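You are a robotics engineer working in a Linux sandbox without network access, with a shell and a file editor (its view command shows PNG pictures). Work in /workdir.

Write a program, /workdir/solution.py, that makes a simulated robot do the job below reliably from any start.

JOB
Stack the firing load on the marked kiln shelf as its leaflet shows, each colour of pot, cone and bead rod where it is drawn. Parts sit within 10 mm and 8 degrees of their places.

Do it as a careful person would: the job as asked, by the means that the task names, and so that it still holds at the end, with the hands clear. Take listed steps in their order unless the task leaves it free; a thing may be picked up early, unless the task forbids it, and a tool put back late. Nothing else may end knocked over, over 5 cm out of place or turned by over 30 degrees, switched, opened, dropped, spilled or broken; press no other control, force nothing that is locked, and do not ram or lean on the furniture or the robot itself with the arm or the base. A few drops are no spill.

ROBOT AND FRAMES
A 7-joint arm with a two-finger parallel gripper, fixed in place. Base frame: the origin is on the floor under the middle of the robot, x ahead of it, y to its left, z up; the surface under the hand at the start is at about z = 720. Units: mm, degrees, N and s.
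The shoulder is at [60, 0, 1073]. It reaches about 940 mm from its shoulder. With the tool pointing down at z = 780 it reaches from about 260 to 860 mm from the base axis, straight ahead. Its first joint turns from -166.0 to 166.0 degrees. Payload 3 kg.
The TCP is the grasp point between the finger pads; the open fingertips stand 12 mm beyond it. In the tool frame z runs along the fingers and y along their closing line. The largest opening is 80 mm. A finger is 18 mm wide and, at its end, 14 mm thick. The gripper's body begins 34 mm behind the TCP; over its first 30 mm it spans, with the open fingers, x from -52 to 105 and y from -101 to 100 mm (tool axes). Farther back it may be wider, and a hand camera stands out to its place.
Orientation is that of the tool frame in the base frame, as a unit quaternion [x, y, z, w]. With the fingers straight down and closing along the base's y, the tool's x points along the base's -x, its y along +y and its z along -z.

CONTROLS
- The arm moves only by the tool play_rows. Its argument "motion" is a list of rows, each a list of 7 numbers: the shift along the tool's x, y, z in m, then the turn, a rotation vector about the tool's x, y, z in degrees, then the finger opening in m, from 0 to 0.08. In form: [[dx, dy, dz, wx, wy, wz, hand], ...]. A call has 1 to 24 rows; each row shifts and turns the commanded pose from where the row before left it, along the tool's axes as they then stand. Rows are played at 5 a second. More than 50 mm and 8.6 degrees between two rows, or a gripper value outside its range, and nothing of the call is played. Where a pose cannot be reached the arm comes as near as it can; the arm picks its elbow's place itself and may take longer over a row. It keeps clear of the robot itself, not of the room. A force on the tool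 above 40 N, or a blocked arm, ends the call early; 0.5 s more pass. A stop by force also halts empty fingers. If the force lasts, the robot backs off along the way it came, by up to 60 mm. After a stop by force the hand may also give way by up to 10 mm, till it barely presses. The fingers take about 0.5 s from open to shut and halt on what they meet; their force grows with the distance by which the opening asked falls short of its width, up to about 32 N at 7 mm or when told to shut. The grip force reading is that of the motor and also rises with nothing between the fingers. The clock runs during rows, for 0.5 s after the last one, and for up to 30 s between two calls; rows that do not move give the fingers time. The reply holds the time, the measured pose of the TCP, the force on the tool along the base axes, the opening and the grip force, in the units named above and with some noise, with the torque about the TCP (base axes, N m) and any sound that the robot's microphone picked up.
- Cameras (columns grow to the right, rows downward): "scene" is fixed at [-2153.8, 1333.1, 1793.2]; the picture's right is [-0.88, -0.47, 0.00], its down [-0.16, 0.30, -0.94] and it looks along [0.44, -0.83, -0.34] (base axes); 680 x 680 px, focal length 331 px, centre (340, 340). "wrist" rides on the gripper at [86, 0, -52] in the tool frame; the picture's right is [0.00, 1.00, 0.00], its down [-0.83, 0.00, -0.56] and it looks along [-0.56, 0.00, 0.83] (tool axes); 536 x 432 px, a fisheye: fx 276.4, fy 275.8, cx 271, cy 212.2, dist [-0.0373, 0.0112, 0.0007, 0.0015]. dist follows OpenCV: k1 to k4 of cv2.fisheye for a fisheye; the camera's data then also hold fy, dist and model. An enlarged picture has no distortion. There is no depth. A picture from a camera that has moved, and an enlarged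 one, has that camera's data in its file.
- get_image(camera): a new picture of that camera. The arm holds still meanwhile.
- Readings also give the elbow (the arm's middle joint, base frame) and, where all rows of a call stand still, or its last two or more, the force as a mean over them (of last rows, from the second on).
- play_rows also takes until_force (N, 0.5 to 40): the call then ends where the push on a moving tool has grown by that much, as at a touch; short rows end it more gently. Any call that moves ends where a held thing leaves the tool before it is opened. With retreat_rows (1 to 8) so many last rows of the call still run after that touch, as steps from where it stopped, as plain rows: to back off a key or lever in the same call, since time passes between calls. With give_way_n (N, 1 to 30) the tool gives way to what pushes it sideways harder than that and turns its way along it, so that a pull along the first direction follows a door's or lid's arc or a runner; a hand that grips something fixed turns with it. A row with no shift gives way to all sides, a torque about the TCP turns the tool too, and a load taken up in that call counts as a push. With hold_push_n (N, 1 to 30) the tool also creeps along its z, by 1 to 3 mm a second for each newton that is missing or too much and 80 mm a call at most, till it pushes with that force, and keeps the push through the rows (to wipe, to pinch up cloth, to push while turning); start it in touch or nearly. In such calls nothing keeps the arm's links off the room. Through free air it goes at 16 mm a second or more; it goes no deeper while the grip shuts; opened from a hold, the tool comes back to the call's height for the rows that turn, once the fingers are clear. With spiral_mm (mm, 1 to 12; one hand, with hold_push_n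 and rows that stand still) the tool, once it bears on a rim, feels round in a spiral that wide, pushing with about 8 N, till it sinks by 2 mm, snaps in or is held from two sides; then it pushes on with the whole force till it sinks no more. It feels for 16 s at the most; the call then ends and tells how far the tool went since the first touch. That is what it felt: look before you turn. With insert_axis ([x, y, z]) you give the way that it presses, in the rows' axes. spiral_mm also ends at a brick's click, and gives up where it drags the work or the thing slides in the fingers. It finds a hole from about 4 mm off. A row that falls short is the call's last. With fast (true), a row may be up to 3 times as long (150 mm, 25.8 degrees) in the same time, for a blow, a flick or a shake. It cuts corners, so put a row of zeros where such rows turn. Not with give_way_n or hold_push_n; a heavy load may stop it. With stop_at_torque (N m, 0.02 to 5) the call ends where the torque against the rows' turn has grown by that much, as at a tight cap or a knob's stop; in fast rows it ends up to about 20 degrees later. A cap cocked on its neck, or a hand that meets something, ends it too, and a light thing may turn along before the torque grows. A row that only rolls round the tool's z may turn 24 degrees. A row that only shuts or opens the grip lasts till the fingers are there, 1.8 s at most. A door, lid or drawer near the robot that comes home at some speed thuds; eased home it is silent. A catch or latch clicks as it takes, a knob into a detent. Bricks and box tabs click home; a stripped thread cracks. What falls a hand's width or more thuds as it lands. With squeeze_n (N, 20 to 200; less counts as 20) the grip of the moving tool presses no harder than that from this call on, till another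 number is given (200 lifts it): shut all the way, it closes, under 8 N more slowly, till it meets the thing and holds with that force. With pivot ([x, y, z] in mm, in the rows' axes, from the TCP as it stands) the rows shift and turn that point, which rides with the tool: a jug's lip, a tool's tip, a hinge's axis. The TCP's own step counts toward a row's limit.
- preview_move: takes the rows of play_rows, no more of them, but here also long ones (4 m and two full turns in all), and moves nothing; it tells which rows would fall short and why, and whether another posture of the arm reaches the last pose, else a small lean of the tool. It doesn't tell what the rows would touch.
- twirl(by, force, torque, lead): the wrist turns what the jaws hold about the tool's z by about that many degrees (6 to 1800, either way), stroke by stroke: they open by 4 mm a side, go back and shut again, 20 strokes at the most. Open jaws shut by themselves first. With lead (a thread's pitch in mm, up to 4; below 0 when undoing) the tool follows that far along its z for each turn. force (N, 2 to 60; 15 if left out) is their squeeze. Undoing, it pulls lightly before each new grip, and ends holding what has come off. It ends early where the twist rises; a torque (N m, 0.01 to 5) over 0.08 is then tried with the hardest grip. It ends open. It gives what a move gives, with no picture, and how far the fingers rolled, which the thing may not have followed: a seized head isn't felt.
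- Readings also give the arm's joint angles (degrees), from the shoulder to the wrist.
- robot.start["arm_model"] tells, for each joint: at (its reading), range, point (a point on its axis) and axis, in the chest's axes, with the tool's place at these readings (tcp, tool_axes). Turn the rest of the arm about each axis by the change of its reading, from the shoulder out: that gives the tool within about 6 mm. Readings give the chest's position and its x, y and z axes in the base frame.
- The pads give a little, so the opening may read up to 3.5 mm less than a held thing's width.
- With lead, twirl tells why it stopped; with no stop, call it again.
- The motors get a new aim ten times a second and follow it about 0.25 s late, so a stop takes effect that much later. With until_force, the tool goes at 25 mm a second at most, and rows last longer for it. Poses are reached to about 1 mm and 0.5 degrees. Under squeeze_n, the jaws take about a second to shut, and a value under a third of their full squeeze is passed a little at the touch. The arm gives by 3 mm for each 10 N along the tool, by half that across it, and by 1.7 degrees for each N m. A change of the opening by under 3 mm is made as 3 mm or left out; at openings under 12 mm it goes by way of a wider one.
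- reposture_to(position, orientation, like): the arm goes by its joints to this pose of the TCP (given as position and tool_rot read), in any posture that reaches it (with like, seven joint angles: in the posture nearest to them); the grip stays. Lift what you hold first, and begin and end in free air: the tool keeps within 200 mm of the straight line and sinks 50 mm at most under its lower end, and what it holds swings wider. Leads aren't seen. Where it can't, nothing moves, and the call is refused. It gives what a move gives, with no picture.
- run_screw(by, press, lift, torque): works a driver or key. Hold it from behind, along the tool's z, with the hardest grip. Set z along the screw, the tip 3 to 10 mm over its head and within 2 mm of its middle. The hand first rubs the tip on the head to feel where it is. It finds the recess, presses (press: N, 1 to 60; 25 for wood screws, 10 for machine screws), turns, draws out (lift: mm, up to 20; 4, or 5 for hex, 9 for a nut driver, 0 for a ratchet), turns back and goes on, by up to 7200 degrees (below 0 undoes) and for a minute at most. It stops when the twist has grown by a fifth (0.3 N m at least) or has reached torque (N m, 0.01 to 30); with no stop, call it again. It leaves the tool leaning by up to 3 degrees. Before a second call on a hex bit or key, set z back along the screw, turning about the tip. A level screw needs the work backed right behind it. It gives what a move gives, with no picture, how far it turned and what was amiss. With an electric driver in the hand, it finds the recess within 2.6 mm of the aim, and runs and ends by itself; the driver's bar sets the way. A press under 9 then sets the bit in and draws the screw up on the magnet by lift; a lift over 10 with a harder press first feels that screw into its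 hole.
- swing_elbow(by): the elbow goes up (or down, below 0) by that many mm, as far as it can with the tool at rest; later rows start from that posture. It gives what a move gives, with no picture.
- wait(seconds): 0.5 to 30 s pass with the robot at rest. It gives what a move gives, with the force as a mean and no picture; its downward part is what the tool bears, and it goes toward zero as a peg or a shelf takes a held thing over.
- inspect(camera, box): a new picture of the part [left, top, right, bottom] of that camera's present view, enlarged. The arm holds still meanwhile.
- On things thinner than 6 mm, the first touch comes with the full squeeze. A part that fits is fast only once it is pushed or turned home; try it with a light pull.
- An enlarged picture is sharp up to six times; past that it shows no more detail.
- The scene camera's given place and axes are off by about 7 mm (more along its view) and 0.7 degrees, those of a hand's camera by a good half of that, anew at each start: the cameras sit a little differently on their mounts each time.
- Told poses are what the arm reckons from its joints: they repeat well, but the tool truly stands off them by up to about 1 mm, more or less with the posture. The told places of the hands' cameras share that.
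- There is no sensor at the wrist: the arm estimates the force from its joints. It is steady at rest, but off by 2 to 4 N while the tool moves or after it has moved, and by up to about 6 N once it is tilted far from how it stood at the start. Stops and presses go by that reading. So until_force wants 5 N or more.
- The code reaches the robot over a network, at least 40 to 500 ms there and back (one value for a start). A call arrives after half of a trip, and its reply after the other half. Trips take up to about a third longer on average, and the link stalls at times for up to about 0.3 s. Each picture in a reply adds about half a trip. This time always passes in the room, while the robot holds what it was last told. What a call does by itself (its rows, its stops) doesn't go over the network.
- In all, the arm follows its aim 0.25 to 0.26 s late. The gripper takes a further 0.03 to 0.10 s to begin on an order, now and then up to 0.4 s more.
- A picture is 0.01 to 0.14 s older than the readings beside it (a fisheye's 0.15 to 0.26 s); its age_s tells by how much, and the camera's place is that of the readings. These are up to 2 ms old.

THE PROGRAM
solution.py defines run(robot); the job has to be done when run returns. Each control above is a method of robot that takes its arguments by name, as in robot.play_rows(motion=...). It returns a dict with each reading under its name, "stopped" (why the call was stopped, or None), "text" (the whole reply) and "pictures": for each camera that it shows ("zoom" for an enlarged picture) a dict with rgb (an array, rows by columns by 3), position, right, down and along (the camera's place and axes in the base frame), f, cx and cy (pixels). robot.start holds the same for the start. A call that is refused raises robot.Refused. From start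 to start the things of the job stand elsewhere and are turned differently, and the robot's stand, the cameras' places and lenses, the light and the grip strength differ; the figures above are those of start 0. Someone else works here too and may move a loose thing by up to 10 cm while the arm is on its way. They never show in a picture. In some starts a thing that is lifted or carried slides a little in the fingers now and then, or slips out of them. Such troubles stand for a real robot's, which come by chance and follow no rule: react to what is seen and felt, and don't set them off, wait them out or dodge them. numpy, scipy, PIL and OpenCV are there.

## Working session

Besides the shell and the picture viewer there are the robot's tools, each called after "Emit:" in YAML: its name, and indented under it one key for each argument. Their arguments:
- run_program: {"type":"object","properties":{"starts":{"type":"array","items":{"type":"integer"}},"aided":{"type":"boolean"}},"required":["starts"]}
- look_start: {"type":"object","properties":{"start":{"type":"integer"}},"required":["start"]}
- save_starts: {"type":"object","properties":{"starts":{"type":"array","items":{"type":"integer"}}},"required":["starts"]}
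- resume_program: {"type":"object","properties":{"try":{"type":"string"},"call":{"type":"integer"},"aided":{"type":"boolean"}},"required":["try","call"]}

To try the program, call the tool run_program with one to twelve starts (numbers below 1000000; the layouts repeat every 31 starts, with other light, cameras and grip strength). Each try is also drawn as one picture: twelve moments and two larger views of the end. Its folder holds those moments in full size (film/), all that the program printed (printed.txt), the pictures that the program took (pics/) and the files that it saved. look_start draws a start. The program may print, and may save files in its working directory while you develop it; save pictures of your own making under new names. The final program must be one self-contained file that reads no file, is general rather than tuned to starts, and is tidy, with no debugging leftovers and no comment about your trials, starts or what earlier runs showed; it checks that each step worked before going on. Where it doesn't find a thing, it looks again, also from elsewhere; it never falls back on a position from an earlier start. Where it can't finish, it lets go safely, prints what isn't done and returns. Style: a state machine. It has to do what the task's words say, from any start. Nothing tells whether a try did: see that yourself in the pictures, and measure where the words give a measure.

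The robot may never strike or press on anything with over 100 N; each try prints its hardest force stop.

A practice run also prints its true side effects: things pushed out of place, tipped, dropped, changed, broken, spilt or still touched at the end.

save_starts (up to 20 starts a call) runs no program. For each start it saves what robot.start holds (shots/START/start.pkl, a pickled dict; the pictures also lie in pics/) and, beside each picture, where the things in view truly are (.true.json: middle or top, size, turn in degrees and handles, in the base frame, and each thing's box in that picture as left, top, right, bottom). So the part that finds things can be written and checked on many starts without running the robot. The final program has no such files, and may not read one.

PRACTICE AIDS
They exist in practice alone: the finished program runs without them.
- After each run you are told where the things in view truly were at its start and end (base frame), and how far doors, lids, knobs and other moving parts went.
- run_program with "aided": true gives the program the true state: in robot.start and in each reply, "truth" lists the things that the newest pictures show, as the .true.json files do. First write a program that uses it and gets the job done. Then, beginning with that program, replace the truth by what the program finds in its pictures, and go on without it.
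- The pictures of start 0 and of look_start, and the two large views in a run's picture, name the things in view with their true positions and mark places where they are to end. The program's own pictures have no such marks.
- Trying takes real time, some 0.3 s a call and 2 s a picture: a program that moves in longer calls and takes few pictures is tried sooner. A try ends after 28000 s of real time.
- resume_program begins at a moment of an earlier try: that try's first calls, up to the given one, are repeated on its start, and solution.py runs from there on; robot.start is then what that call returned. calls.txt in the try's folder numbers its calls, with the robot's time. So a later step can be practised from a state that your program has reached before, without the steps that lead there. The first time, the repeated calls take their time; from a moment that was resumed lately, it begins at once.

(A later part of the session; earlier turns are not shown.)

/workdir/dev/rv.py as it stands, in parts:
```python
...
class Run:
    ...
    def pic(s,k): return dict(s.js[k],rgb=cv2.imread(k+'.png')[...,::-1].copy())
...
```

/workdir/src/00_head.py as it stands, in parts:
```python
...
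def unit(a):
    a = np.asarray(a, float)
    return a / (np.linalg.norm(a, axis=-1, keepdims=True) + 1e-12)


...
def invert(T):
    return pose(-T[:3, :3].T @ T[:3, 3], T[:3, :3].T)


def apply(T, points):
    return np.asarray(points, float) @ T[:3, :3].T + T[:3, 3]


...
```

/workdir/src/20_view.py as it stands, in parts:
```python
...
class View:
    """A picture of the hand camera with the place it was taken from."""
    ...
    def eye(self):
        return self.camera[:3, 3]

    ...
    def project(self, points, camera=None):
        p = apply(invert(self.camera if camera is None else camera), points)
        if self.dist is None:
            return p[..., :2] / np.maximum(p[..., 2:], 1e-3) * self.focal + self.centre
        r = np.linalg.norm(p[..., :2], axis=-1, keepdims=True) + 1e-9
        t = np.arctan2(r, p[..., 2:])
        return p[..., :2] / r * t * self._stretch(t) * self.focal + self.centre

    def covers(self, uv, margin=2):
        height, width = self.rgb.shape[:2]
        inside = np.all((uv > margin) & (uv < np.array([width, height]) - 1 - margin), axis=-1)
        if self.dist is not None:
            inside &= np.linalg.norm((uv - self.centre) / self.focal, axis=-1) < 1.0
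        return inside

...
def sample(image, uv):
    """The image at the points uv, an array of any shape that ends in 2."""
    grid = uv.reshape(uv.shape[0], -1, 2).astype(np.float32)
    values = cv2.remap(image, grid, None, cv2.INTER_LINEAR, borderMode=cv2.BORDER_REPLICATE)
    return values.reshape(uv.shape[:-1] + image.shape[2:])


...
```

View /workdir/runs/014_start3/film.png

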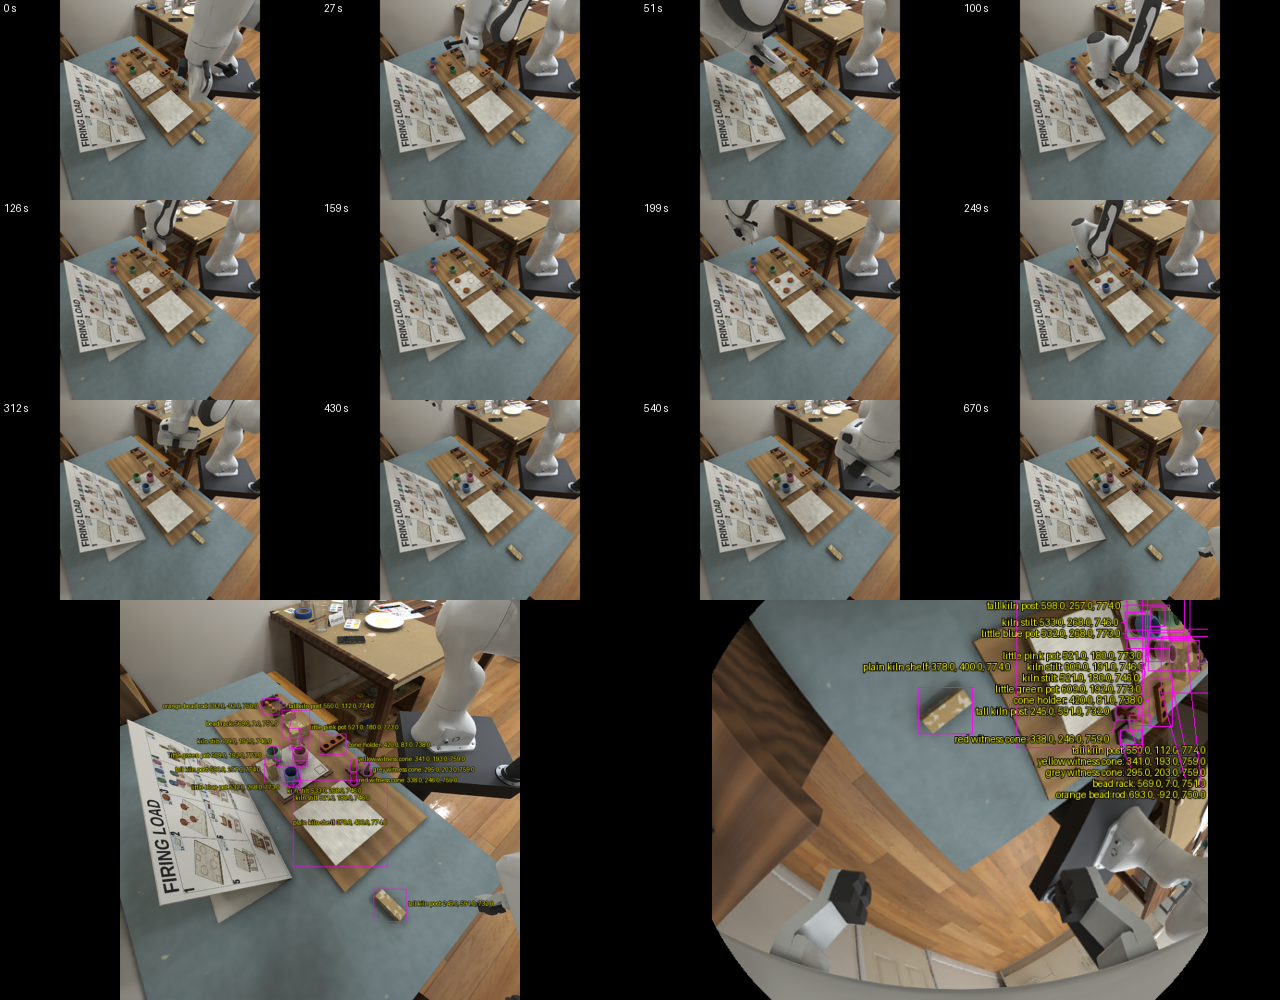

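```bash
cd /workdir && ls runs/014_start3/pics | tail -30; cat dev/t_state.py; cat dev/tile.py; ls shots | head -40; ls start0 start0/pics
```

```text
467_wrist.json
467_wrist.png
470_wrist.json
470_wrist.png
473_wrist.json
473_wrist.png
476_wrist.json
476_wrist.png
479_wrist.json
479_wrist.png
484_zoom.json
484_zoom.png
487_zoom.json
487_zoom.png
493_wrist.json
493_wrist.png
496_wrist.json
496_wrist.png
499_wrist.json
499_wrist.png
502_wrist.json
502_wrist.png
505_wrist.json
505_wrist.png
508_wrist.json
508_wrist.png
513_zoom.json
513_zoom.png
516_zoom.json
516_zoom.png
from rv import *
def job_at(run,n,name):
    r=Run(run); F,C,w,rd=r.state(n,name); j=Job(type('R',(),dict(start=r.d['start']))); j.__dict__.update(F); j.arm.calibration=C; j.arm.width=w; j.arm.reading.update(rd); return j
def show(j,m,th=None):
    if not m: print(None); return
    th=th or j.thing; a,c=th.pose@m.grip.tool,m.goal@m.grip.tool; L=invert(j.bench.frame)@m.goal
    print(f"cost {m.cost:.1f} tilts {angle(a[:3,2],-Z):.0f} {angle(c[:3,2],-Z):.0f} goal {L[:3,3]} tilt {angle(L[:3,2],Z):.0f} yaw {bearing(L[:3,0]):.0f} open {m.pick_opening} {m.release_opening}")
if __name__=='__main__':
    for a in sys.argv[1:]:
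        run,n=a.split(':'); j=job_at(run,int(n),'plan'); t0=time.time(); m=j.parking_move(j.thing); show(j,m); print(time.time()-t0)
import sys,cv2,numpy as np
# tile.py out cols rot files...
out,cols,rot=sys.argv[1],int(sys.argv[2]),int(sys.argv[3])
ims=[]
for f in sys.argv[4:]:
    im=cv2.imread(f)
    if rot: im=im[::-1,::-1]
    if max(im.shape)>536: im=cv2.resize(im,None,fx=536/max(im.shape),fy=536/max(im.shape),interpolation=cv2.INTER_AREA)
    o=np.zeros((536,536,3),np.uint8); o[:im.shape[0],:im.shape[1]]=im
    cv2.putText(o,f.split('/')[-1][:-4],(3,530),0,0.5,(0,255,255),1); ims.append(o)
while len(ims)%cols: ims.append(ims[0]*0)
cv2.imwrite(out,np.vstack([np.hstack(ims[i:i+cols]) for i in range(0,len(ims),cols)]))
0
1
10
11
12
13
14
15
2
3
4
5
6
7
8
9
start0:
pics

start0/pics:
000_scene.json
000_scene.png
000_wrist.json
000_wrist.png
```

View /workdir/runs/014_start3/film/11_670s.png

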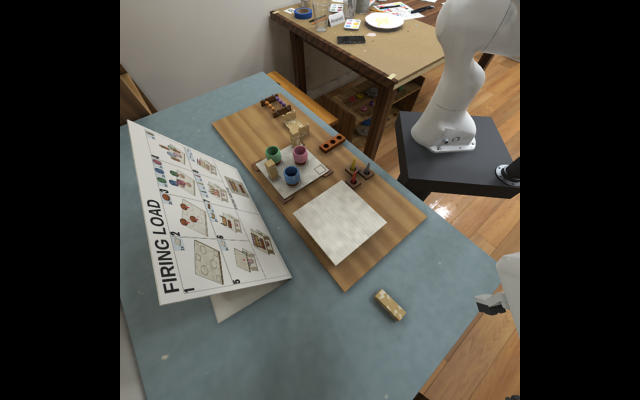

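```bash
cd /workdir && python3 dev/tile.py dev/v.png 3 1 runs/014_start3/pics/467_wrist.png runs/014_start3/pics/493_wrist.png runs/014_start3/pics/464_wrist.png runs/014_start3/pics/513_zoom.png runs/014_start3/pics/516_zoom.png shots/3/pics/000_scene.png; ls shots/3/pics
```

```text
000_scene.json
000_scene.png
000_scene.true.json
000_wrist.json
000_wrist.png
000_wrist.true.json
```

View /workdir/dev/v.png

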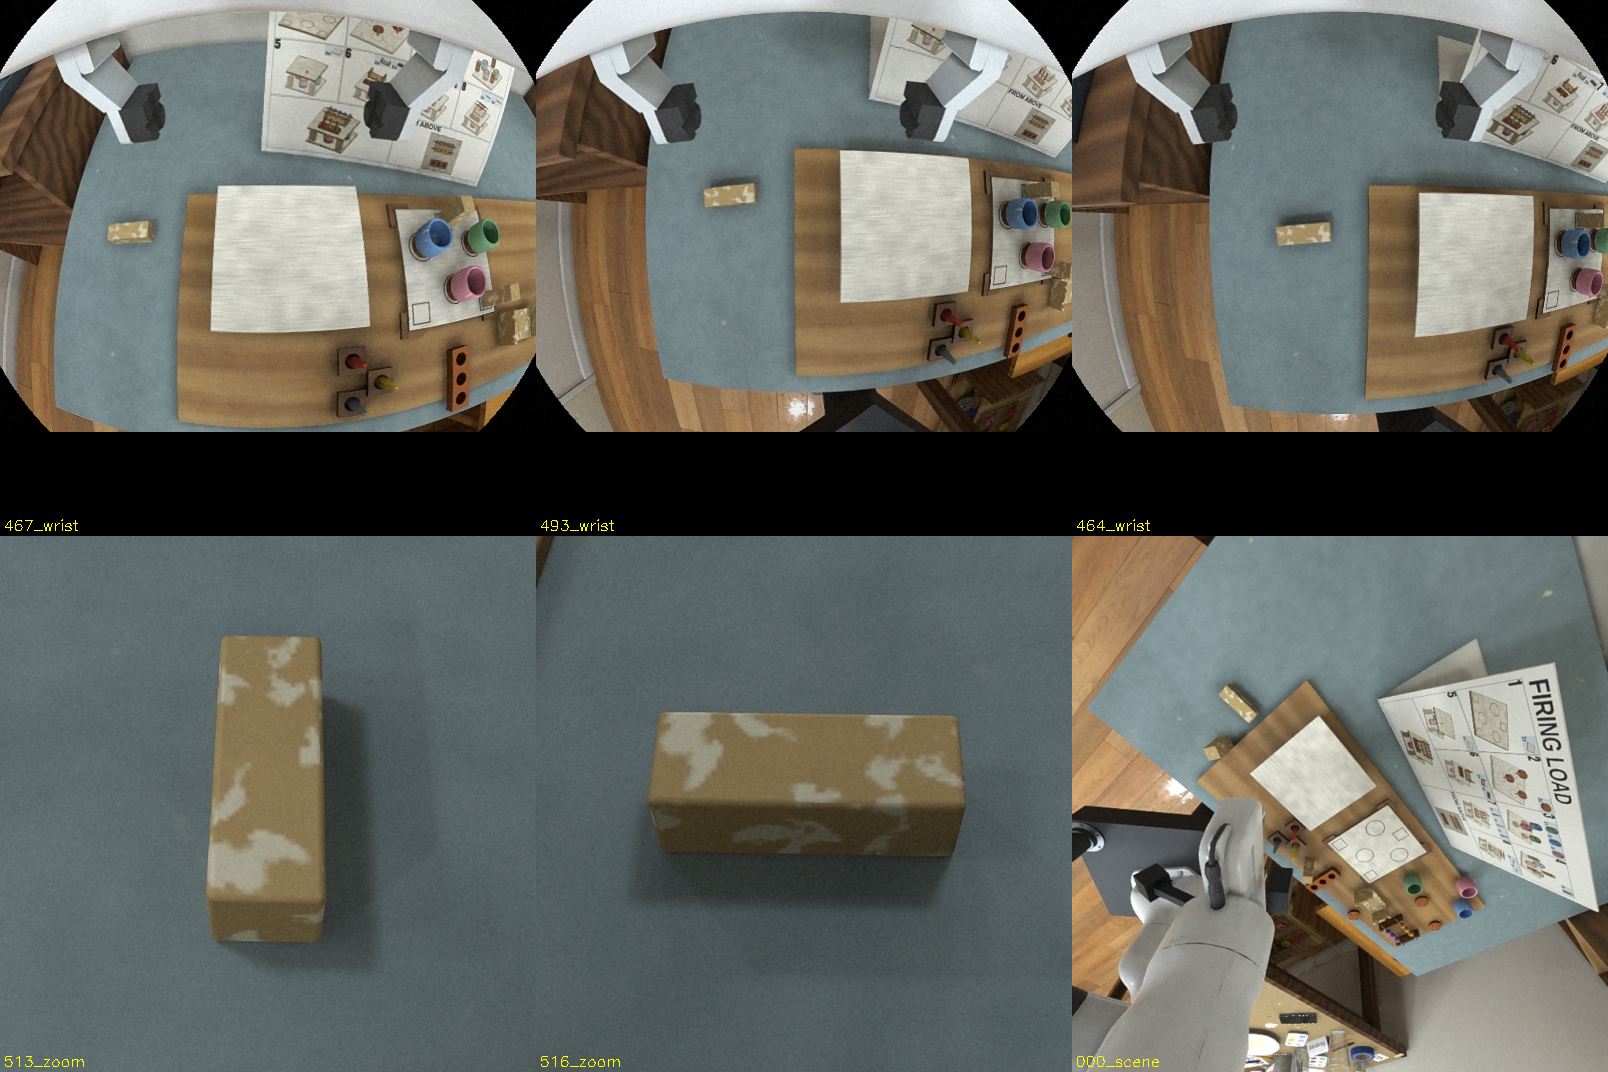

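```bash
cd /workdir && cat dev/rv.py | head -60; cat src/20_view.py; cat runs/014_start3/pics/467_wrist.json
```

```text
# loads the fits and pictures of a run
from lib import *
import json
exec(open('/workdir/dev/debug.py').read().split('_call0 =')[0])
np.set_printoptions(precision=2,suppress=True,linewidth=170)
class Run:
    def __init__(s,name):
        s.dir=glob.glob(f'/workdir/runs/{name}*')[0]; s.d=pickle.load(open(s.dir+'/dbg.pkl','rb')); s.C=Calibration(); s.C.mounting,s.C.white=s.d['mounting'],s.d['white']; s.frame=s.d['frame']
        s.js={f[:-5]:json.load(open(f)) for f in sorted(glob.glob(s.dir+'/pics/*_[zw]*.json')) if 'true' not in f}
        s.fits=[_loads(f) if isinstance(f,bytes) else dict(n=f[0],kind=KINDS[f[1]],colour=f[2],merit=f[3],T=f[4],views=f[5],others=[],starts=[f[4]],how={},truth=None) for f in s.d['fits']]
    def pic(s,k): return dict(s.js[k],rgb=cv2.imread(k+'.png')[...,::-1].copy())
    def view(s,told,tool,opening,n):
        ks=[k for k,j in s.js.items() if np.abs(np.array(j['position'])-told[:3,3]).max()<.06 and np.abs(np.array(j['along'])-told[:3,2]).max()<2e-3]
        k=min(ks,key=lambda k:abs(int(os.path.basename(k).split('_')[0])-n))
        return View(s.pic(k),tool,opening,s.C)
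    def views(s,f): return [s.view(*v,f['n']) for v in f['views']]
    def at(s,n,name=None): return [f for f in s.fits if f['n']==n and (name is None or f['kind'].name==name)]
    def state(s,n,name): return _loads(s.d['states'][n,name])
if __name__=='__main__':
    r=Run(sys.argv[1]); ims=[]; L=[]
    for a in sys.argv[2:]:
        n,_,i=a.partition(':'); f=r.at(int(n))[int(i or -1)]
        for v in r.views(f):
            ims.append(draw(v,f['kind'].shape,f['T'],f['others'])); L.append(f"{n} m{f['merit']:.2f} l{likeness(f['kind'],f['colour'],f['T'],[v],f['others']):.2f}")
            if os.environ.get('LAB'): ims.append(PAL[v.labels]); L.append('')
    sheet(ims,'/workdir/dev/v.png',min(len(ims),int(os.environ.get('COLS',4))),int(os.environ.get('SIZE',400)),L)
# ---------------------------------------------------------------------------------- pictures

# Each colour is a stretch in the plane of log red/green and log green/blue, taken against the
# white of the marked shelf, and how far from that stretch it may lie. Bright grey counts as white.
COLOURS = {
    "wood": ((0.19, 0.27), (0.27, 0.40), 0.018), "table": ((-0.14, -0.09), (-0.09, -0.04), 0.025),
    "brown": ((0.17, 0.08), (0.32, 0.32), 0.030), "clay": ((0.43, 0.39), (0.62, 0.72), 0.040),
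    "tan": ((0.04, 0.11), (0.21, 0.42), 0.018), "pink": ((0.33, -0.14), (0.60, -0.19), 0.040),
    "blue": ((-0.22, -0.26), (-0.45, -0.48), 0.040), "green": ((-0.25, 0.19), (-0.50, 0.40), 0.060),
    "red": ((0.62, 0.14), (0.90, 0.22), 0.070), "yellow": ((0.14, 0.65), (0.20, 1.10), 0.050),
    "orange": ((0.31, 0.46), (0.41, 0.62), 0.025), "purple": ((0.24, -0.28), (0.22, -0.47), 0.040),
    "grey": ((-0.02, -0.06), (0.07, 0.05), 0.025)}
LABEL = {name: i for i, name in enumerate([*COLOURS, "white"])}


class Calibration:
    """What is learnt about the hand camera: how it truly sits, and its colour cast."""

    def __init__(self):
        self.mounting, self.white = np.eye(4), np.zeros(2)


class View:
    """A picture of the hand camera with the place it was taken from."""

    def __init__(self, picture, tool, opening, calibration):
        self.rgb = picture["rgb"]
        axes = np.array([picture["right"], picture["down"], picture["along"]]).T
        self.told = pose(picture["position"], Rotation.from_matrix(axes).as_matrix())
        self.focal = np.array([picture["f"], picture.get("fy", picture["f"])])
        self.centre = np.array([picture["cx"], picture["cy"]]) - 0.5
        self.dist = picture.get("dist")
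        self.tool, self.opening, self.calibration = tool, opening, calibration
        self._smooth = {}

    @property
    def camera(self):
        return self.told @ self.calibration.mounting

    @property
    def eye(self):
        return self.camera[:3, 3]

    def _stretch(self, t):
        k, t2 = self.dist, t * t
        return 1 + t2 * (k[0] + t2 * (k[1] + t2 * (k[2] + t2 * k[3])))

    def project(self, points, camera=None):
        p = apply(invert(self.camera if camera is None else camera), points)
        if self.dist is None:
            return p[..., :2] / np.maximum(p[..., 2:], 1e-3) * self.focal + self.centre
        r = np.linalg.norm(p[..., :2], axis=-1, keepdims=True) + 1e-9
        t = np.arctan2(r, p[..., 2:])
        return p[..., :2] / r * t * self._stretch(t) * self.focal + self.centre

    def covers(self, uv, margin=2):
        height, width = self.rgb.shape[:2]
        inside = np.all((uv > margin) & (uv < np.array([width, height]) - 1 - margin), axis=-1)
        if self.dist is not None:
            inside &= np.linalg.norm((uv - self.centre) / self.focal, axis=-1) < 1.0
        return inside

    def pixel_size(self, point):
        return float(np.linalg.norm(point - self.eye) / self.focal[0])

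    def smooth(self, blur):
        """The picture, smoothed by about so many pixels."""
        level = int(np.clip(round(2 * np.log2(max(blur, 0.1))), -1, 6))
        if level not in self._smooth:
            self._smooth[level] = cv2.GaussianBlur(self.rgb.astype(np.float32), (0, 0), 2 ** (level / 2))
        return self._smooth[level]

    def labels(self):
        """The colour of each pixel, as its number in LABEL."""
        tones = tones_of(self.smooth(2.0 if self.dist is None else 1.0))
        labels = np.argmin([off_colour(tones[..., 1:] - self.calibration.white, name) for name in COLOURS], 0)
        light, wood = tones[..., 0], labels == LABEL["wood"]
        limit = np.percentile(light[wood], 70) + 0.1 if wood.mean() > 0.1 else np.percentile(light, 95) - 0.5
        labels[(labels == LABEL["grey"]) & (light > limit)] = LABEL["white"]
        return labels.astype(np.uint8)

    def shows(self, points, colour):
        """Which points have a colour, or one that its shaded side may take on."""
        sure = self.labels_at(points) == LABEL[colour]
        if colour in ("grey", "white") or not len(points):
            return sure
        ratios = tones_of(sample(self.smooth(1.5), self.project(points)[None]))[0, :, 1:]
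        return sure | (off_colour(ratios - self.calibration.white, colour) < 2.3)

    def labels_at(self, points):
        height, width = self.labels.shape
        uv = np.rint(self.project(points)).clip(0, (width - 1, height - 1)).astype(int)
        return self.labels[uv[..., 1], uv[..., 0]]


def off_colour(ratios, name):
    a, b, width = map(np.float32, COLOURS[name])
    share = np.clip((ratios - a) @ (b - a) / ((b - a) @ (b - a)), 0, 1)
    return np.linalg.norm(ratios - a - share[..., None] * (b - a), axis=-1) / width


def tones_of(rgb):
    """Log brightness and two log ratios of colours."""
    r, g, b = np.moveaxis(np.log(np.asarray(rgb, np.float32) + 8), -1, 0)
    return np.stack([(r + g + b) / 3, r - g, g - b], -1)


def sample(image, uv):
    """The image at the points uv, an array of any shape that ends in 2."""
    grid = uv.reshape(uv.shape[0], -1, 2).astype(np.float32)
    values = cv2.remap(image, grid, None, cv2.INTER_LINEAR, borderMode=cv2.BORDER_REPLICATE)
    return values.reshape(uv.shape[:-1] + image.shape[2:])


def find_edges(view, points, tangents, reach, lines=False):
    """Search across model edges, up to reach pixels, for a step in colour or for a dark line.

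    Returns the points' pixels, the search directions, how far along these the edges lie and how
    distinct they are, from 0 to 1."""
    uv = view.project(points)
    along = unit(view.project(points + 0.3 * tangents) - uv)
    across = along[:, ::-1] * [-1, 1]
    step = max(reach / 7, 0.7)
    count = int(np.ceil(reach / step)) + 2
    offsets = np.arange(-count - 2, count + 3) * step
    sideways = np.array([-2, -1, 0, 1, 2]) * max(step, 1.3)
    grid = (uv[:, None, None] + offsets[None, :, None, None] * across[:, None, None]
            + sideways[None, None, :, None] * along[:, None, None])
    profile = sample(view.smooth(0.8 * step), grid).mean(2)
    tones = tones_of(profile)
    if lines:
        light = tones[..., 0]
        slope = contrast = np.maximum((light[:, :-4] + light[:, 4:]) / 2 - light[:, 2:-2], 0)
    else:
        slope = np.linalg.norm(profile[:, 3:-1] - profile[:, 1:-3], axis=-1)
        contrast = np.linalg.norm((tones[:, 3:-1] - tones[:, 1:-3]) * [1.0, 3.0, 1.6], axis=-1)
    offsets = offsets[2:-2]
    strength = contrast / (contrast + 0.07)
    peak = (slope[:, 1:-1] >= slope[:, :-2]) & (slope[:, 1:-1] >= slope[:, 2:])
    merit = peak * strength[:, 1:-1] ** 2 * np.exp(-0.5 * (offsets[1:-1] / reach) ** 2)
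    best, rows = merit.argmax(1) + 1, np.arange(len(uv))
    a, b, c = (slope[rows, best + k] for k in (-1, 0, 1))
    found = offsets[best] + step * np.clip(0.5 * (a - c) / np.minimum(a - 2 * b + c, -1e-6), -0.5, 0.5)
    return uv, across, found, strength[rows, best] ** 2 * (merit.max(1) > 0) * view.covers(uv)


def robust_step(jacobian, misfit, weight, scale, stiffness, pull):
    """A least-squares step that discounts outliers; stiffness and pull state what is known before."""
    step = np.zeros(jacobian.shape[1])
    for widen in (3.0, 2.0, 1.4, 1.0, 1.0):
        w = weight / (1 + ((misfit - jacobian @ step) / (scale * widen)) ** 2) ** 2 / scale ** 2
        step = np.linalg.solve((jacobian.T * w) @ jacobian + stiffness,
                               (jacobian.T * w) @ misfit + stiffness @ pull)
    return step


def derivatives(function, size, across):
    """How far pixels move along their search directions for each of a function's parameters."""
    at_rest = function(np.zeros(size))
    return np.stack([((function(0.02 * e) - at_rest) * across).sum(1) / 0.02 for e in np.eye(size)], 1)


{"position": [297.8, 359.1, 1087.5], "right": [-0.7111, 0.7031, -0.0026], "down": [0.65, 0.6588, 0.3787], "along": [0.268, 0.2676, -0.9255], "f": 276.4, "cx": 271.0, "cy": 212.2, "fy": 275.8, "dist": [-0.0373, 0.0112, 0.0007, 0.0015], "model": "fisheye", "age_s": 0.207}
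```

```bash
cd /workdir && python3 - <<'E'
import cv2,numpy as np
ims=[]
for i in range(16):
    im=cv2.imread(f'shots/{i}/pics/000_scene.png'); s=480/max(im.shape); im=cv2.resize(im,None,fx=s,fy=s,interpolation=cv2.INTER_AREA)
    o=np.zeros((480,480,3),np.uint8); o[:im.shape[0],:im.shape[1]]=im; cv2.putText(o,str(i),(3,20),0,0.7,(0,255,255),2); ims.append(o)
cv2.imwrite('dev/v.png',np.vstack([np.hstack(ims[i:i+4]) for i in range(0,16,4)]))
E
```

```text
(no output)
```

View /workdir/dev/v.png

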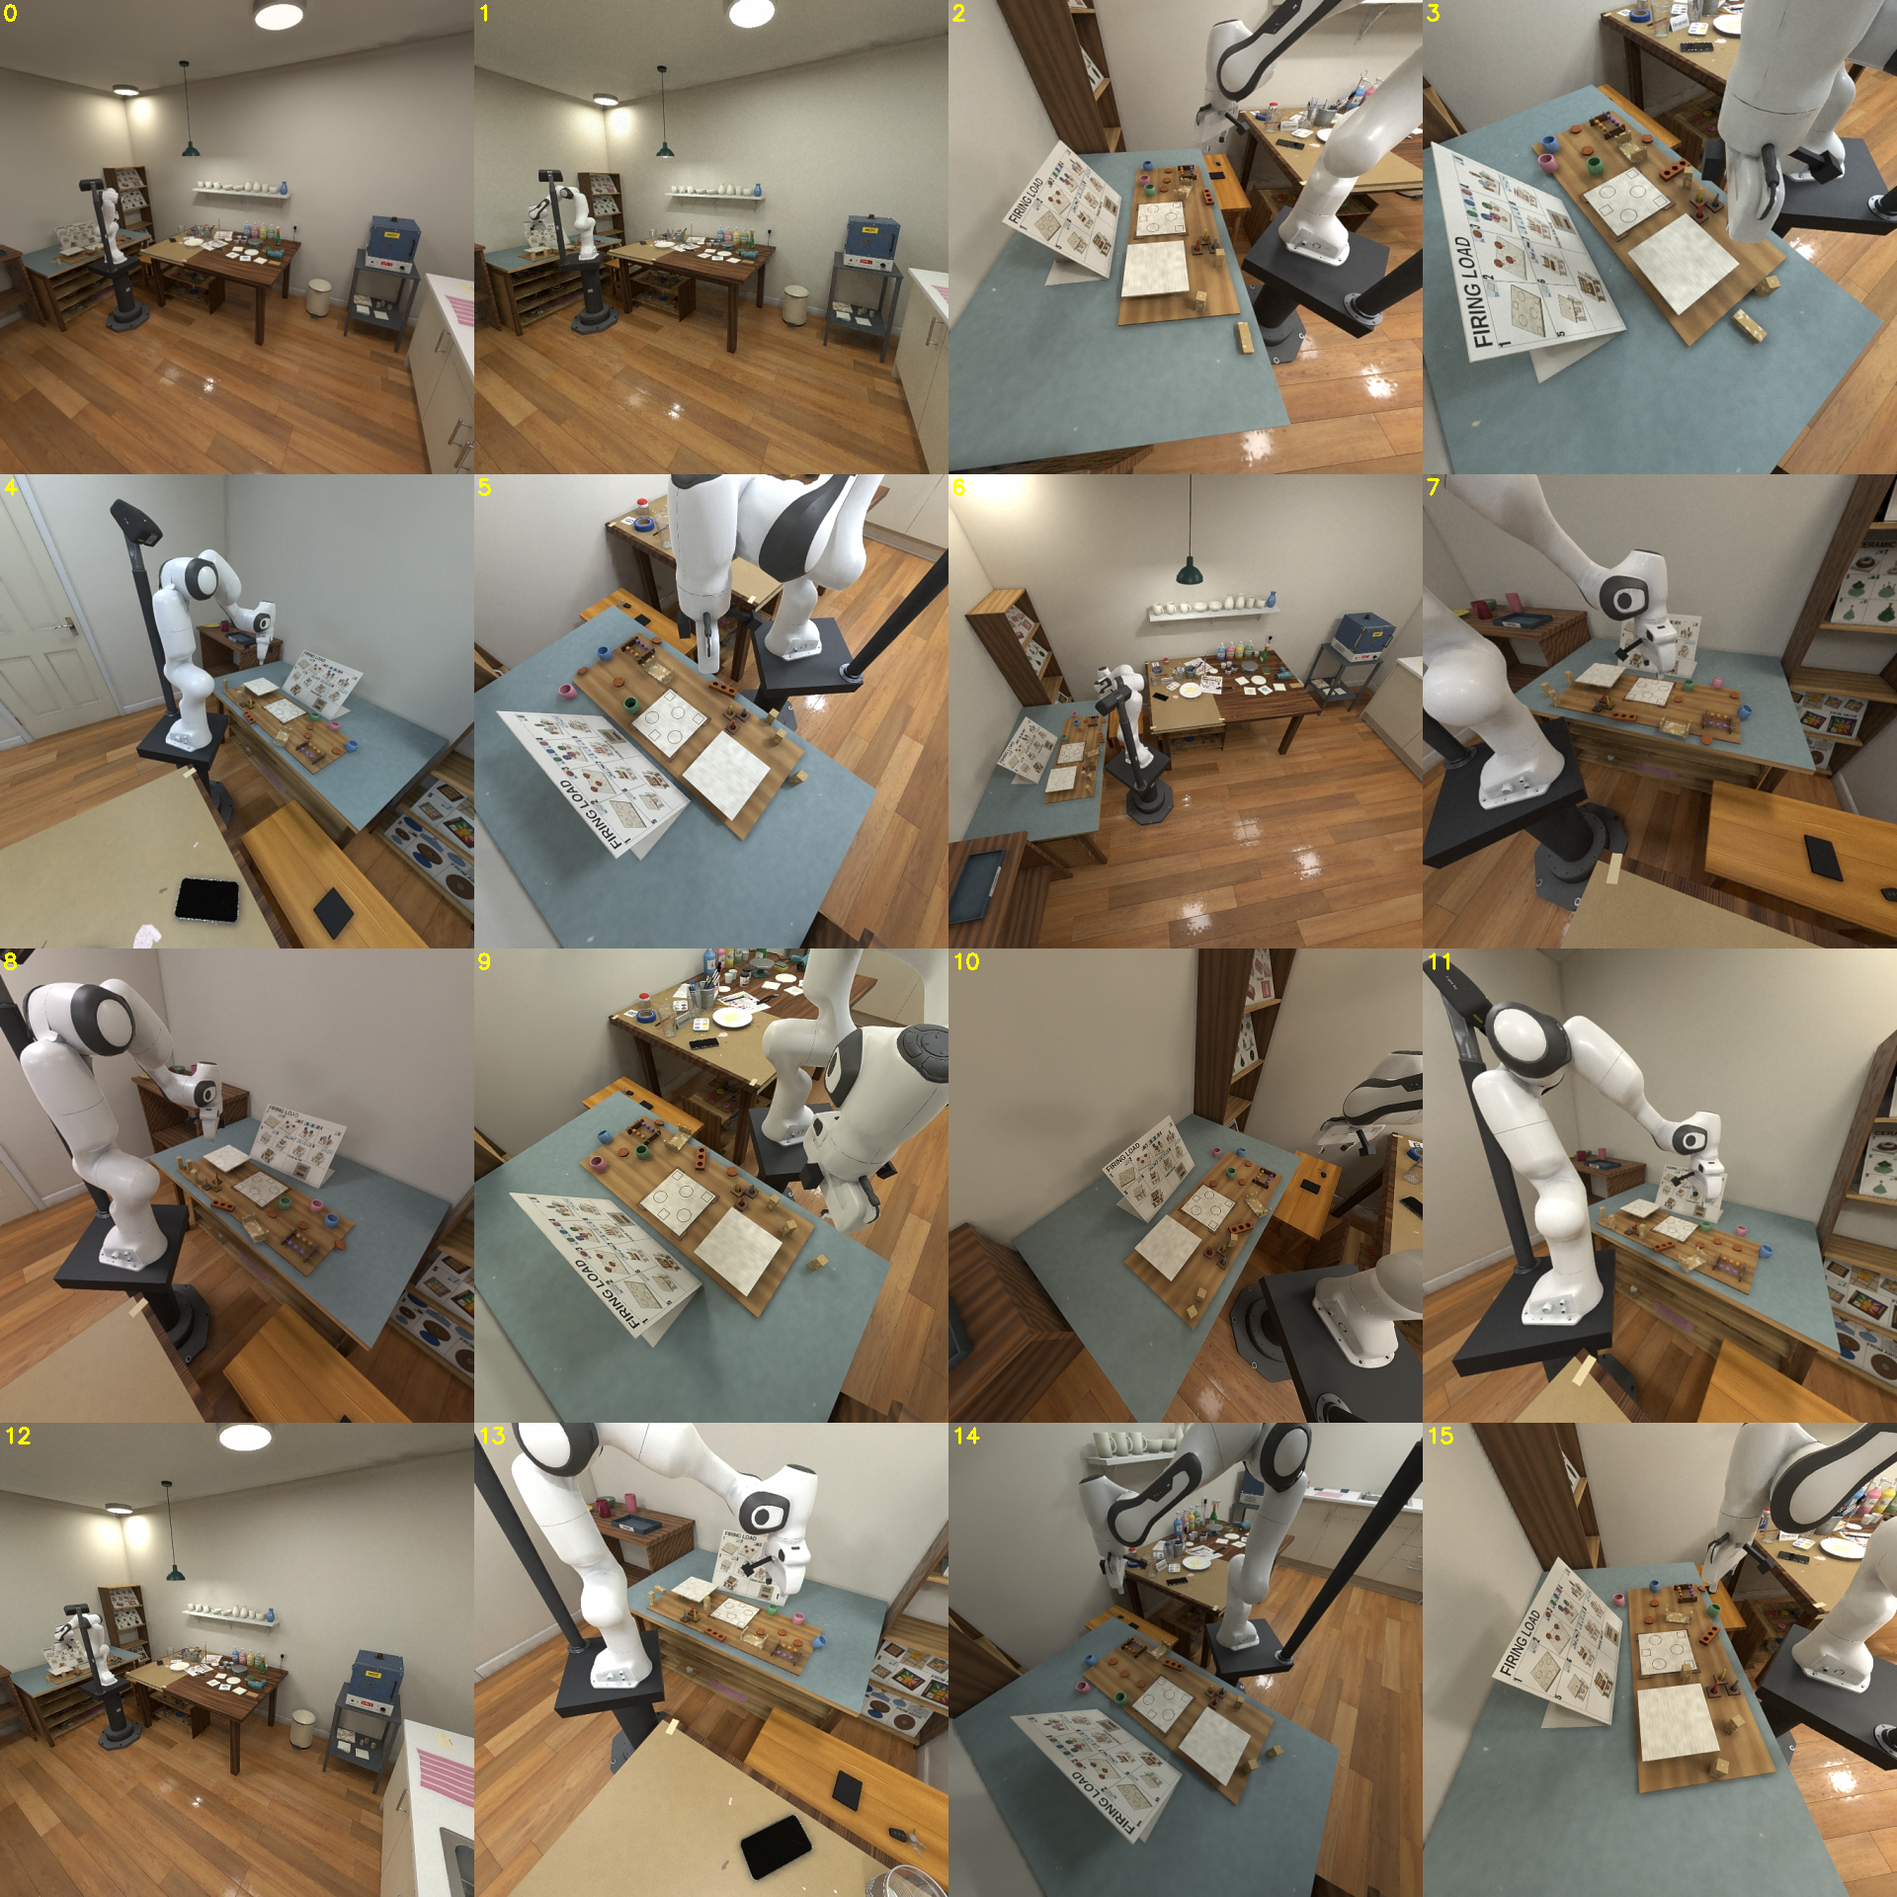

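```bash
cd /workdir/dev && export OMP_NUM_THREADS=1 && cat > t_table.py <<'E'
from rv import *
ims=[]
for name in ['014_start0','012_start1','014_start2','014_start3','013_start4','014_start5','014_start6','014_start7','014_start8','014_start9']:
    r=Run(name); ks=[k for k in r.js if k.endswith('wrist')][:8]
    us,vs=np.meshgrid(np.arange(-900,900,3.),np.arange(700,-500,-3.))
    P=apply(r.frame,np.stack([us,vs,0*us-19],-1)); acc=np.zeros(P.shape); W=np.zeros(us.shape)
    for k in ks:
        p=r.pic(k); v=View(p,np.eye(4),80,r.C); uv=v.project(P); s=unit(P-v.eye)
        w=v.covers(uv)*(uv[...,1]<290)*np.clip(-s[...,2],0,1)**6+1e-3*v.covers(uv)*np.clip(-s[...,2],0,1)**6
        acc+=sample(v.rgb,uv)*w[...,None]; W+=w
    im=(acc/(W[...,None]+1e-12)).astype(np.uint8)[...,::-1].copy()
    for u in range(-800,900,100): cv2.line(im,((u+900)//3,0),((u+900)//3,8 if u%500 else 400),(0,255,255),1)
    for v in range(-400,700,100): cv2.line(im,(0,(700-v)//3),(8 if v%500 else 600,(700-v)//3),(0,255,255),1)
    b=apply(invert(r.frame),(0,0,0)); cv2.putText(im,f"{name} base {b[:2].round()}",(10,25),0,.6,(0,0,255),2); ims.append(im)
ims+=[ims[0]*0]*2
cv2.imwrite('v.png',np.vstack([np.hstack(ims[i:i+3]) for i in range(0,12,3)]))
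E
python3 t_table.py
```

```text
(no output)
```

View /workdir/dev/v.png

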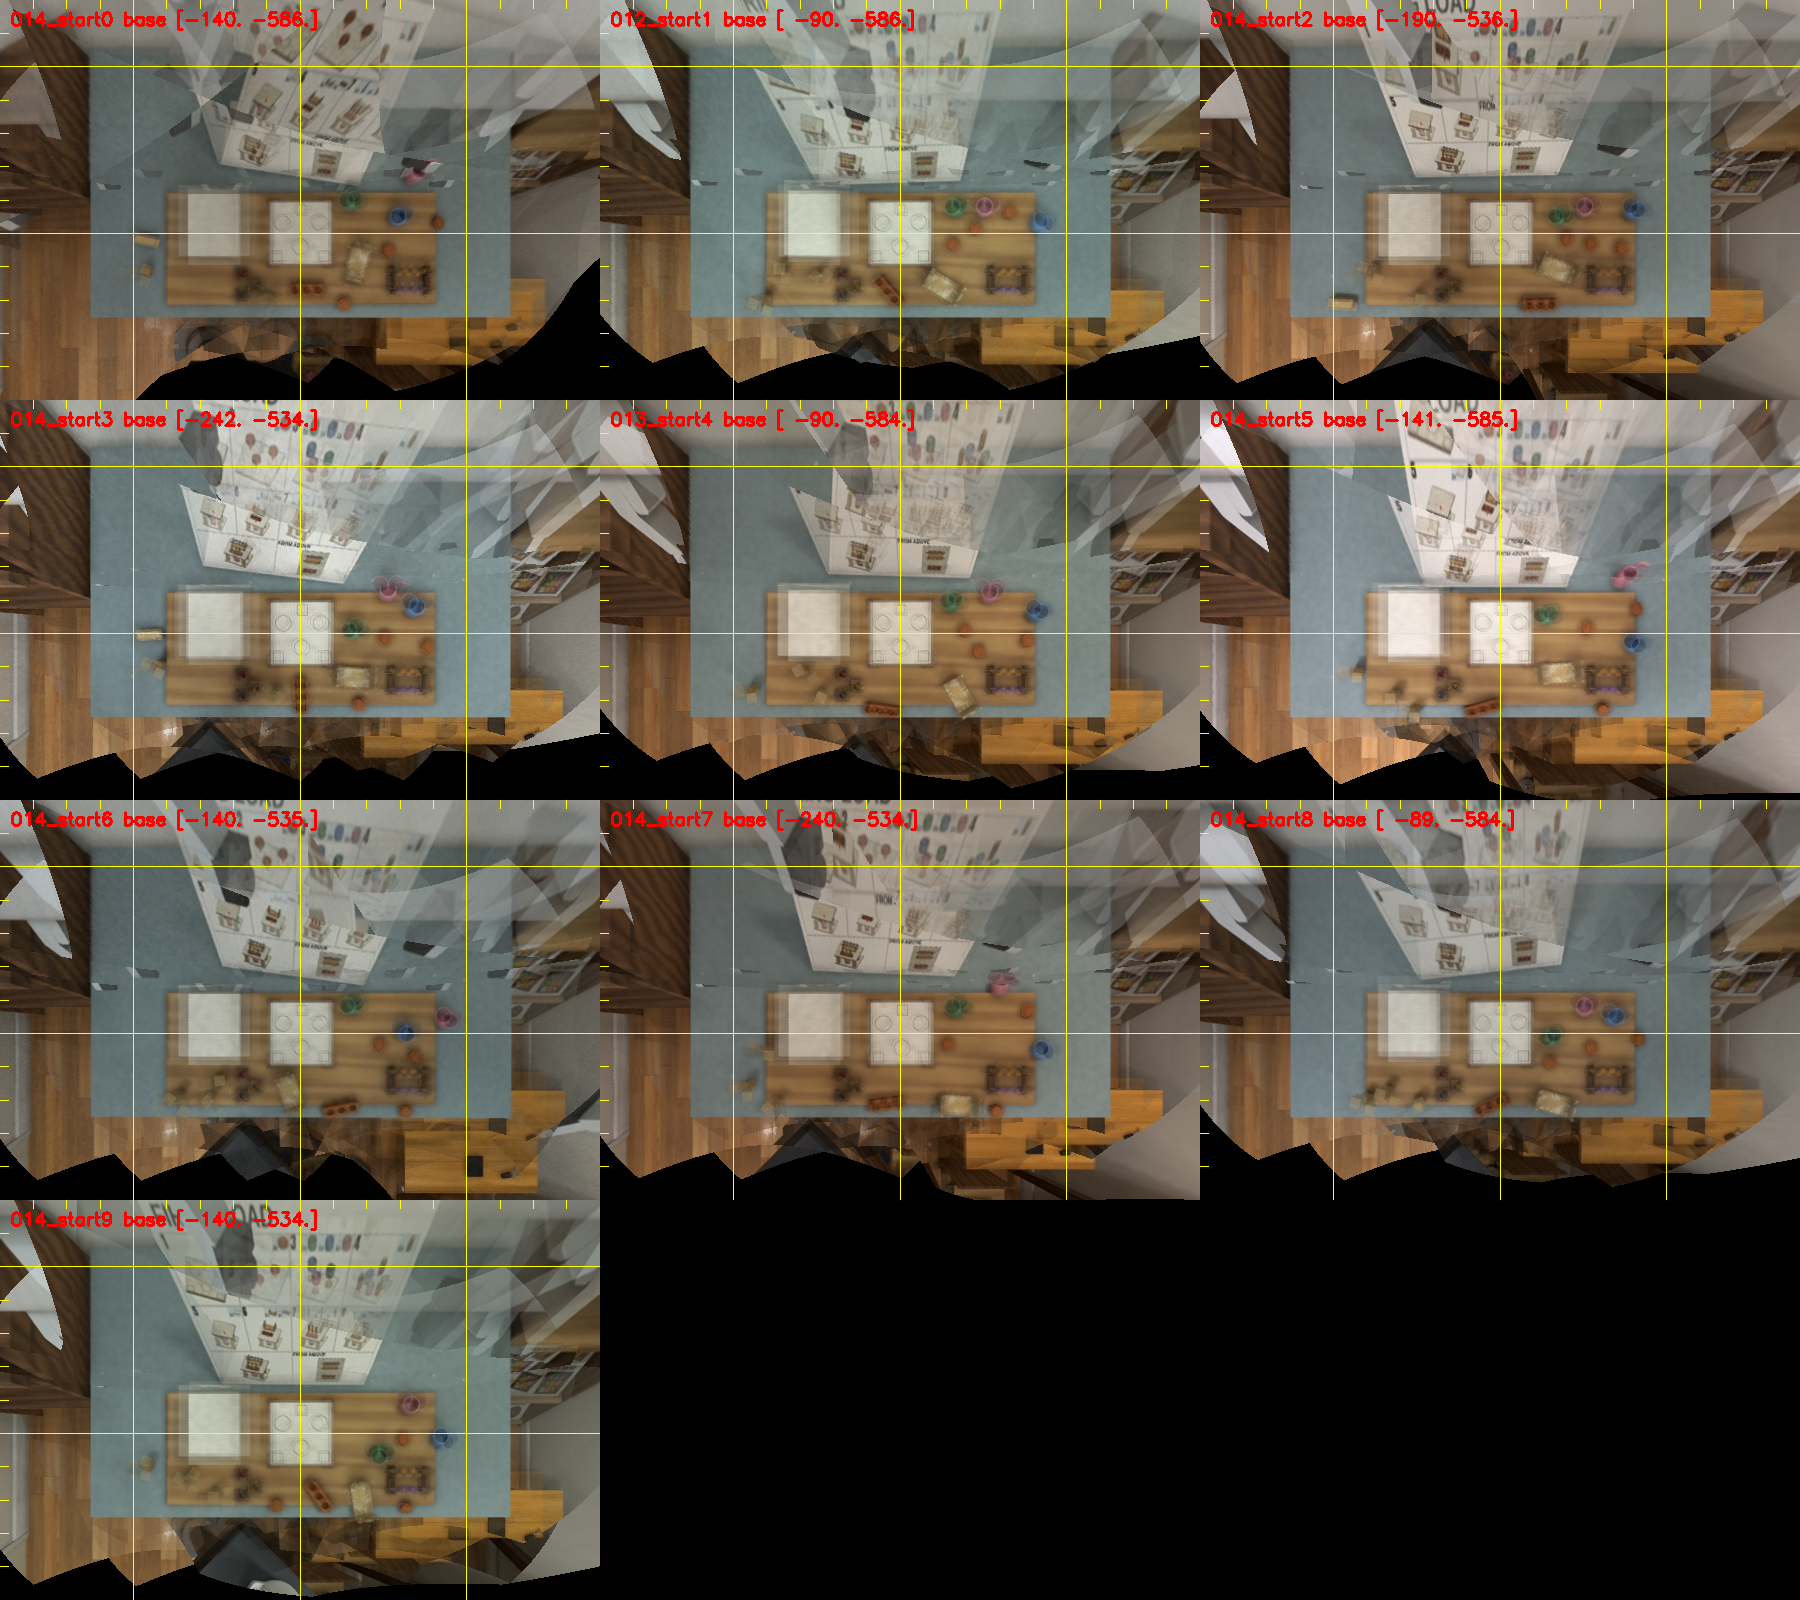

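```bash
cd /workdir
for s in 2 7; do grep -B8 -A6 "refused" runs/014_start$s/log.txt | cut -c1-330; done; for r in 012_start1 013_start4 014_start{0,2,5,6,7,8,9}; do echo $r; grep -E "shelf slide| shelf [0-9]s" runs/$r/log.txt | tail -2 | cut -c1-200; done
```

```text
     #502 holder 1s1v m0.89 [  0.9 -48.9  79.7] t0.1 y0.3 err [0.6 1.2 0.7] true 0 135.0
     #502 cone 1s1v m0.98 [  0.5 -47.8 104.7] t0.9 y0.6 err [2.9 1.8 1.7] true 1 -45.0
     #505 holder 1s1v m0.95 [  0.7 -48.7  79.7] t0.1 y0.3 err [0.6 1.5 0.7] true 0 135.0
     #505 cone 1s1v m0.98 [  0.7 -48.4  98.6] t0.2 y0.0 err [2.9 2.7 1.6] true 0 -45.0
     stop 506 stopped in row 1 z 869.0 F [0.0, 1.2, 0.7]
     down dz 0.8 slid [ 0.3 -0.9 -0.5  0.8 -0.4 -0.9] o 7.3
     #512 cone 1s1v m0.98 [ -0.2 -49.6  83.8] t0.0 y-1.0 err [1.3 2.5 0.8] true 0 -45.0
[512 947s] locate grey cone (right)
locate: reposture_to was refused: it found no way there; nothing moved
[517 954s] recover 
[519 958s] survey 
     found 17 [('cone', -175, -181, 20), ('rod', 315, -111, 11), ('rod', 315, -161, 11)]
[537 986s] locate grey cone (right)
     #543 cone 1s2v m0.91 [-175.3 -180.    -8.7] t0.1 y-0.0 err [1.2 2.7 0.3] true 0 -45.0
     #543 cone 4s2v m0.91 [-175.3 -180.    -8.7] t0.1 y0.0 err [1.2 2.7 0.3] true 0 -45.0
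     #493 holder 1s1v m0.91 [  0.2 -50.6  79.5] t0.0 y0.3 err [-0.7  0.2  0.1] true 0 135.0
     #493 cone 1s1v m0.93 [  0.6 -50.5 104.1] t1.1 y0.8 err [1.1 1.  1.7] true 1 -45.0
     #496 holder 1s1v m0.93 [  0.3 -50.4  79.5] t0.0 y0.3 err [-0.5  0.4  0.2] true 0 135.0
     #496 cone 1s1v m0.95 [  0.5 -50.8  99.2] t0.2 y-0.1 err [1.5 1.  0.8] true 1 -45.0
     stop 497 stopped in row 1 z 868.1 F [0.0, 0.3, -0.6]
     down dz 1.0 slid [ 1.   0.  -1.1  1.   0.4 -0.4] o 7.6
     #503 cone 1s1v m0.94 [ -0.1 -50.9  83.6] t0.0 y-1.3 err [0.9 1.2 0.2] true 0 -45.0
[503 754s] locate grey cone (right)
locate: reposture_to was refused: it found no way there; nothing moved
[508 758s] recover 
[510 762s] survey 
     found 17 [('cone', -174, -180, 20), ('rod', 316, -111, 12), ('rod', 315, -161, 12)]
[528 784s] locate grey cone (right)
     #534 cone 1s2v m0.89 [-175.1 -179.8   -8.7] t0.1 y120.1 err [ 0.9  2.5 -0.1] true 0 -45.0
     #534 cone 4s2v m0.89 [-175.1 -179.8   -8.7] t0.1 y120.1 err [ 0.9  2.5 -0.1] true 0 -45.0
012_start1
     #422 shelf 1s2v m0.67 [ 4.5  2.4 69.8] t0.1 y0.6 err [ 0.4  0.2 -0.6] true 0 -44.0
     #671 shelf 1s3v m0.66 [ 4.5  2.3 70.3] t0.2 y0.5 err [ 0.3  0.1 -0.2] true 0 -44.0
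013_start4
     #357 shelf 1s2v m0.76 [ 3.8  0.1 69.4] t0.3 y1.4 err [-1.1 -0.5 -0.5] true 0 -44.0
     #589 shelf 1s3v m0.72 [ 3.9  0.1 69.8] t0.3 y1.4 err [-1.1 -0.6 -0. ] true 0 -44.0
014_start0
     #432 shelf 1s2v m0.69 [ 1.  -1.3 69.5] t0.4 y0.5 err [ 0.4  0.2 -0.4] true 0 -90.0
     #665 shelf 1s3v m0.70 [ 1.  -1.2 70.1] t0.2 y0.4 err [0.4 0.3 0.2] true 0 -90.0
014_start2
     #389 shelf 1s2v m0.65 [ 3.9  1.4 69.4] t0.4 y0.4 err [ 0.2  1.7 -0.1] true 0 -45.0
     #642 shelf 1s3v m0.71 [ 4.4  0.8 70.1] t0.2 y0.4 err [0.1 0.8 0.6] true 0 -45.0
014_start5
     #361 shelf 1s2v m0.59 [ 1.7  0.1 69.6] t0.4 y0.3 err [ 1.9 -0.8 -0.4] true 0 -45.0
     #603 shelf 1s3v m0.61 [ 1.2 -0.5 70.2] t0.2 y0.2 err [ 1.  -0.9  0.2] true 0 -45.0
014_start6
     #362 shelf 1s2v m0.64 [-0.1  5.3 68.6] t0.3 y0.5 err [ 0.2  0.4 -0.5] true 0 -45.0
     #593 shelf 1s3v m0.74 [-0.2  5.  70.1] t0.2 y0.5 err [-0.2 -0.8  1. ] true 0 -45.0
014_start7
     #370 shelf 1s2v m0.66 [ 2.1 -0.7 70. ] t0.9 y0.5 err [-1.1 -0.7  0.1] true 0 -45.0
     #631 shelf 1s3v m0.73 [ 1.6 -0.6 70.1] t0.1 y0.4 err [-1.4 -0.3  0.2] true 0 -45.0
014_start8
     #394 shelf 1s2v m0.76 [ 1.8  1.8 69.7] t0.4 y-0.2 err [-1.1  0.1 -0.3] true 0 -45.0
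     #624 shelf 1s3v m0.67 [ 1.9  1.8 70. ] t0.1 y-0.3 err [-1.1  0.1  0. ] true 0 -45.0
014_start9
     #366 shelf 1s2v m0.67 [ 0.7 -0.2 69.5] t0.6 y0.6 err [-1.2  0.  -0.6] true 0 -44.0
     #596 shelf 1s3v m0.71 [ 2.1 -1.  70.1] t0.3 y0.7 err [-0.8 -1.5  0. ] true 0 -44.0
```

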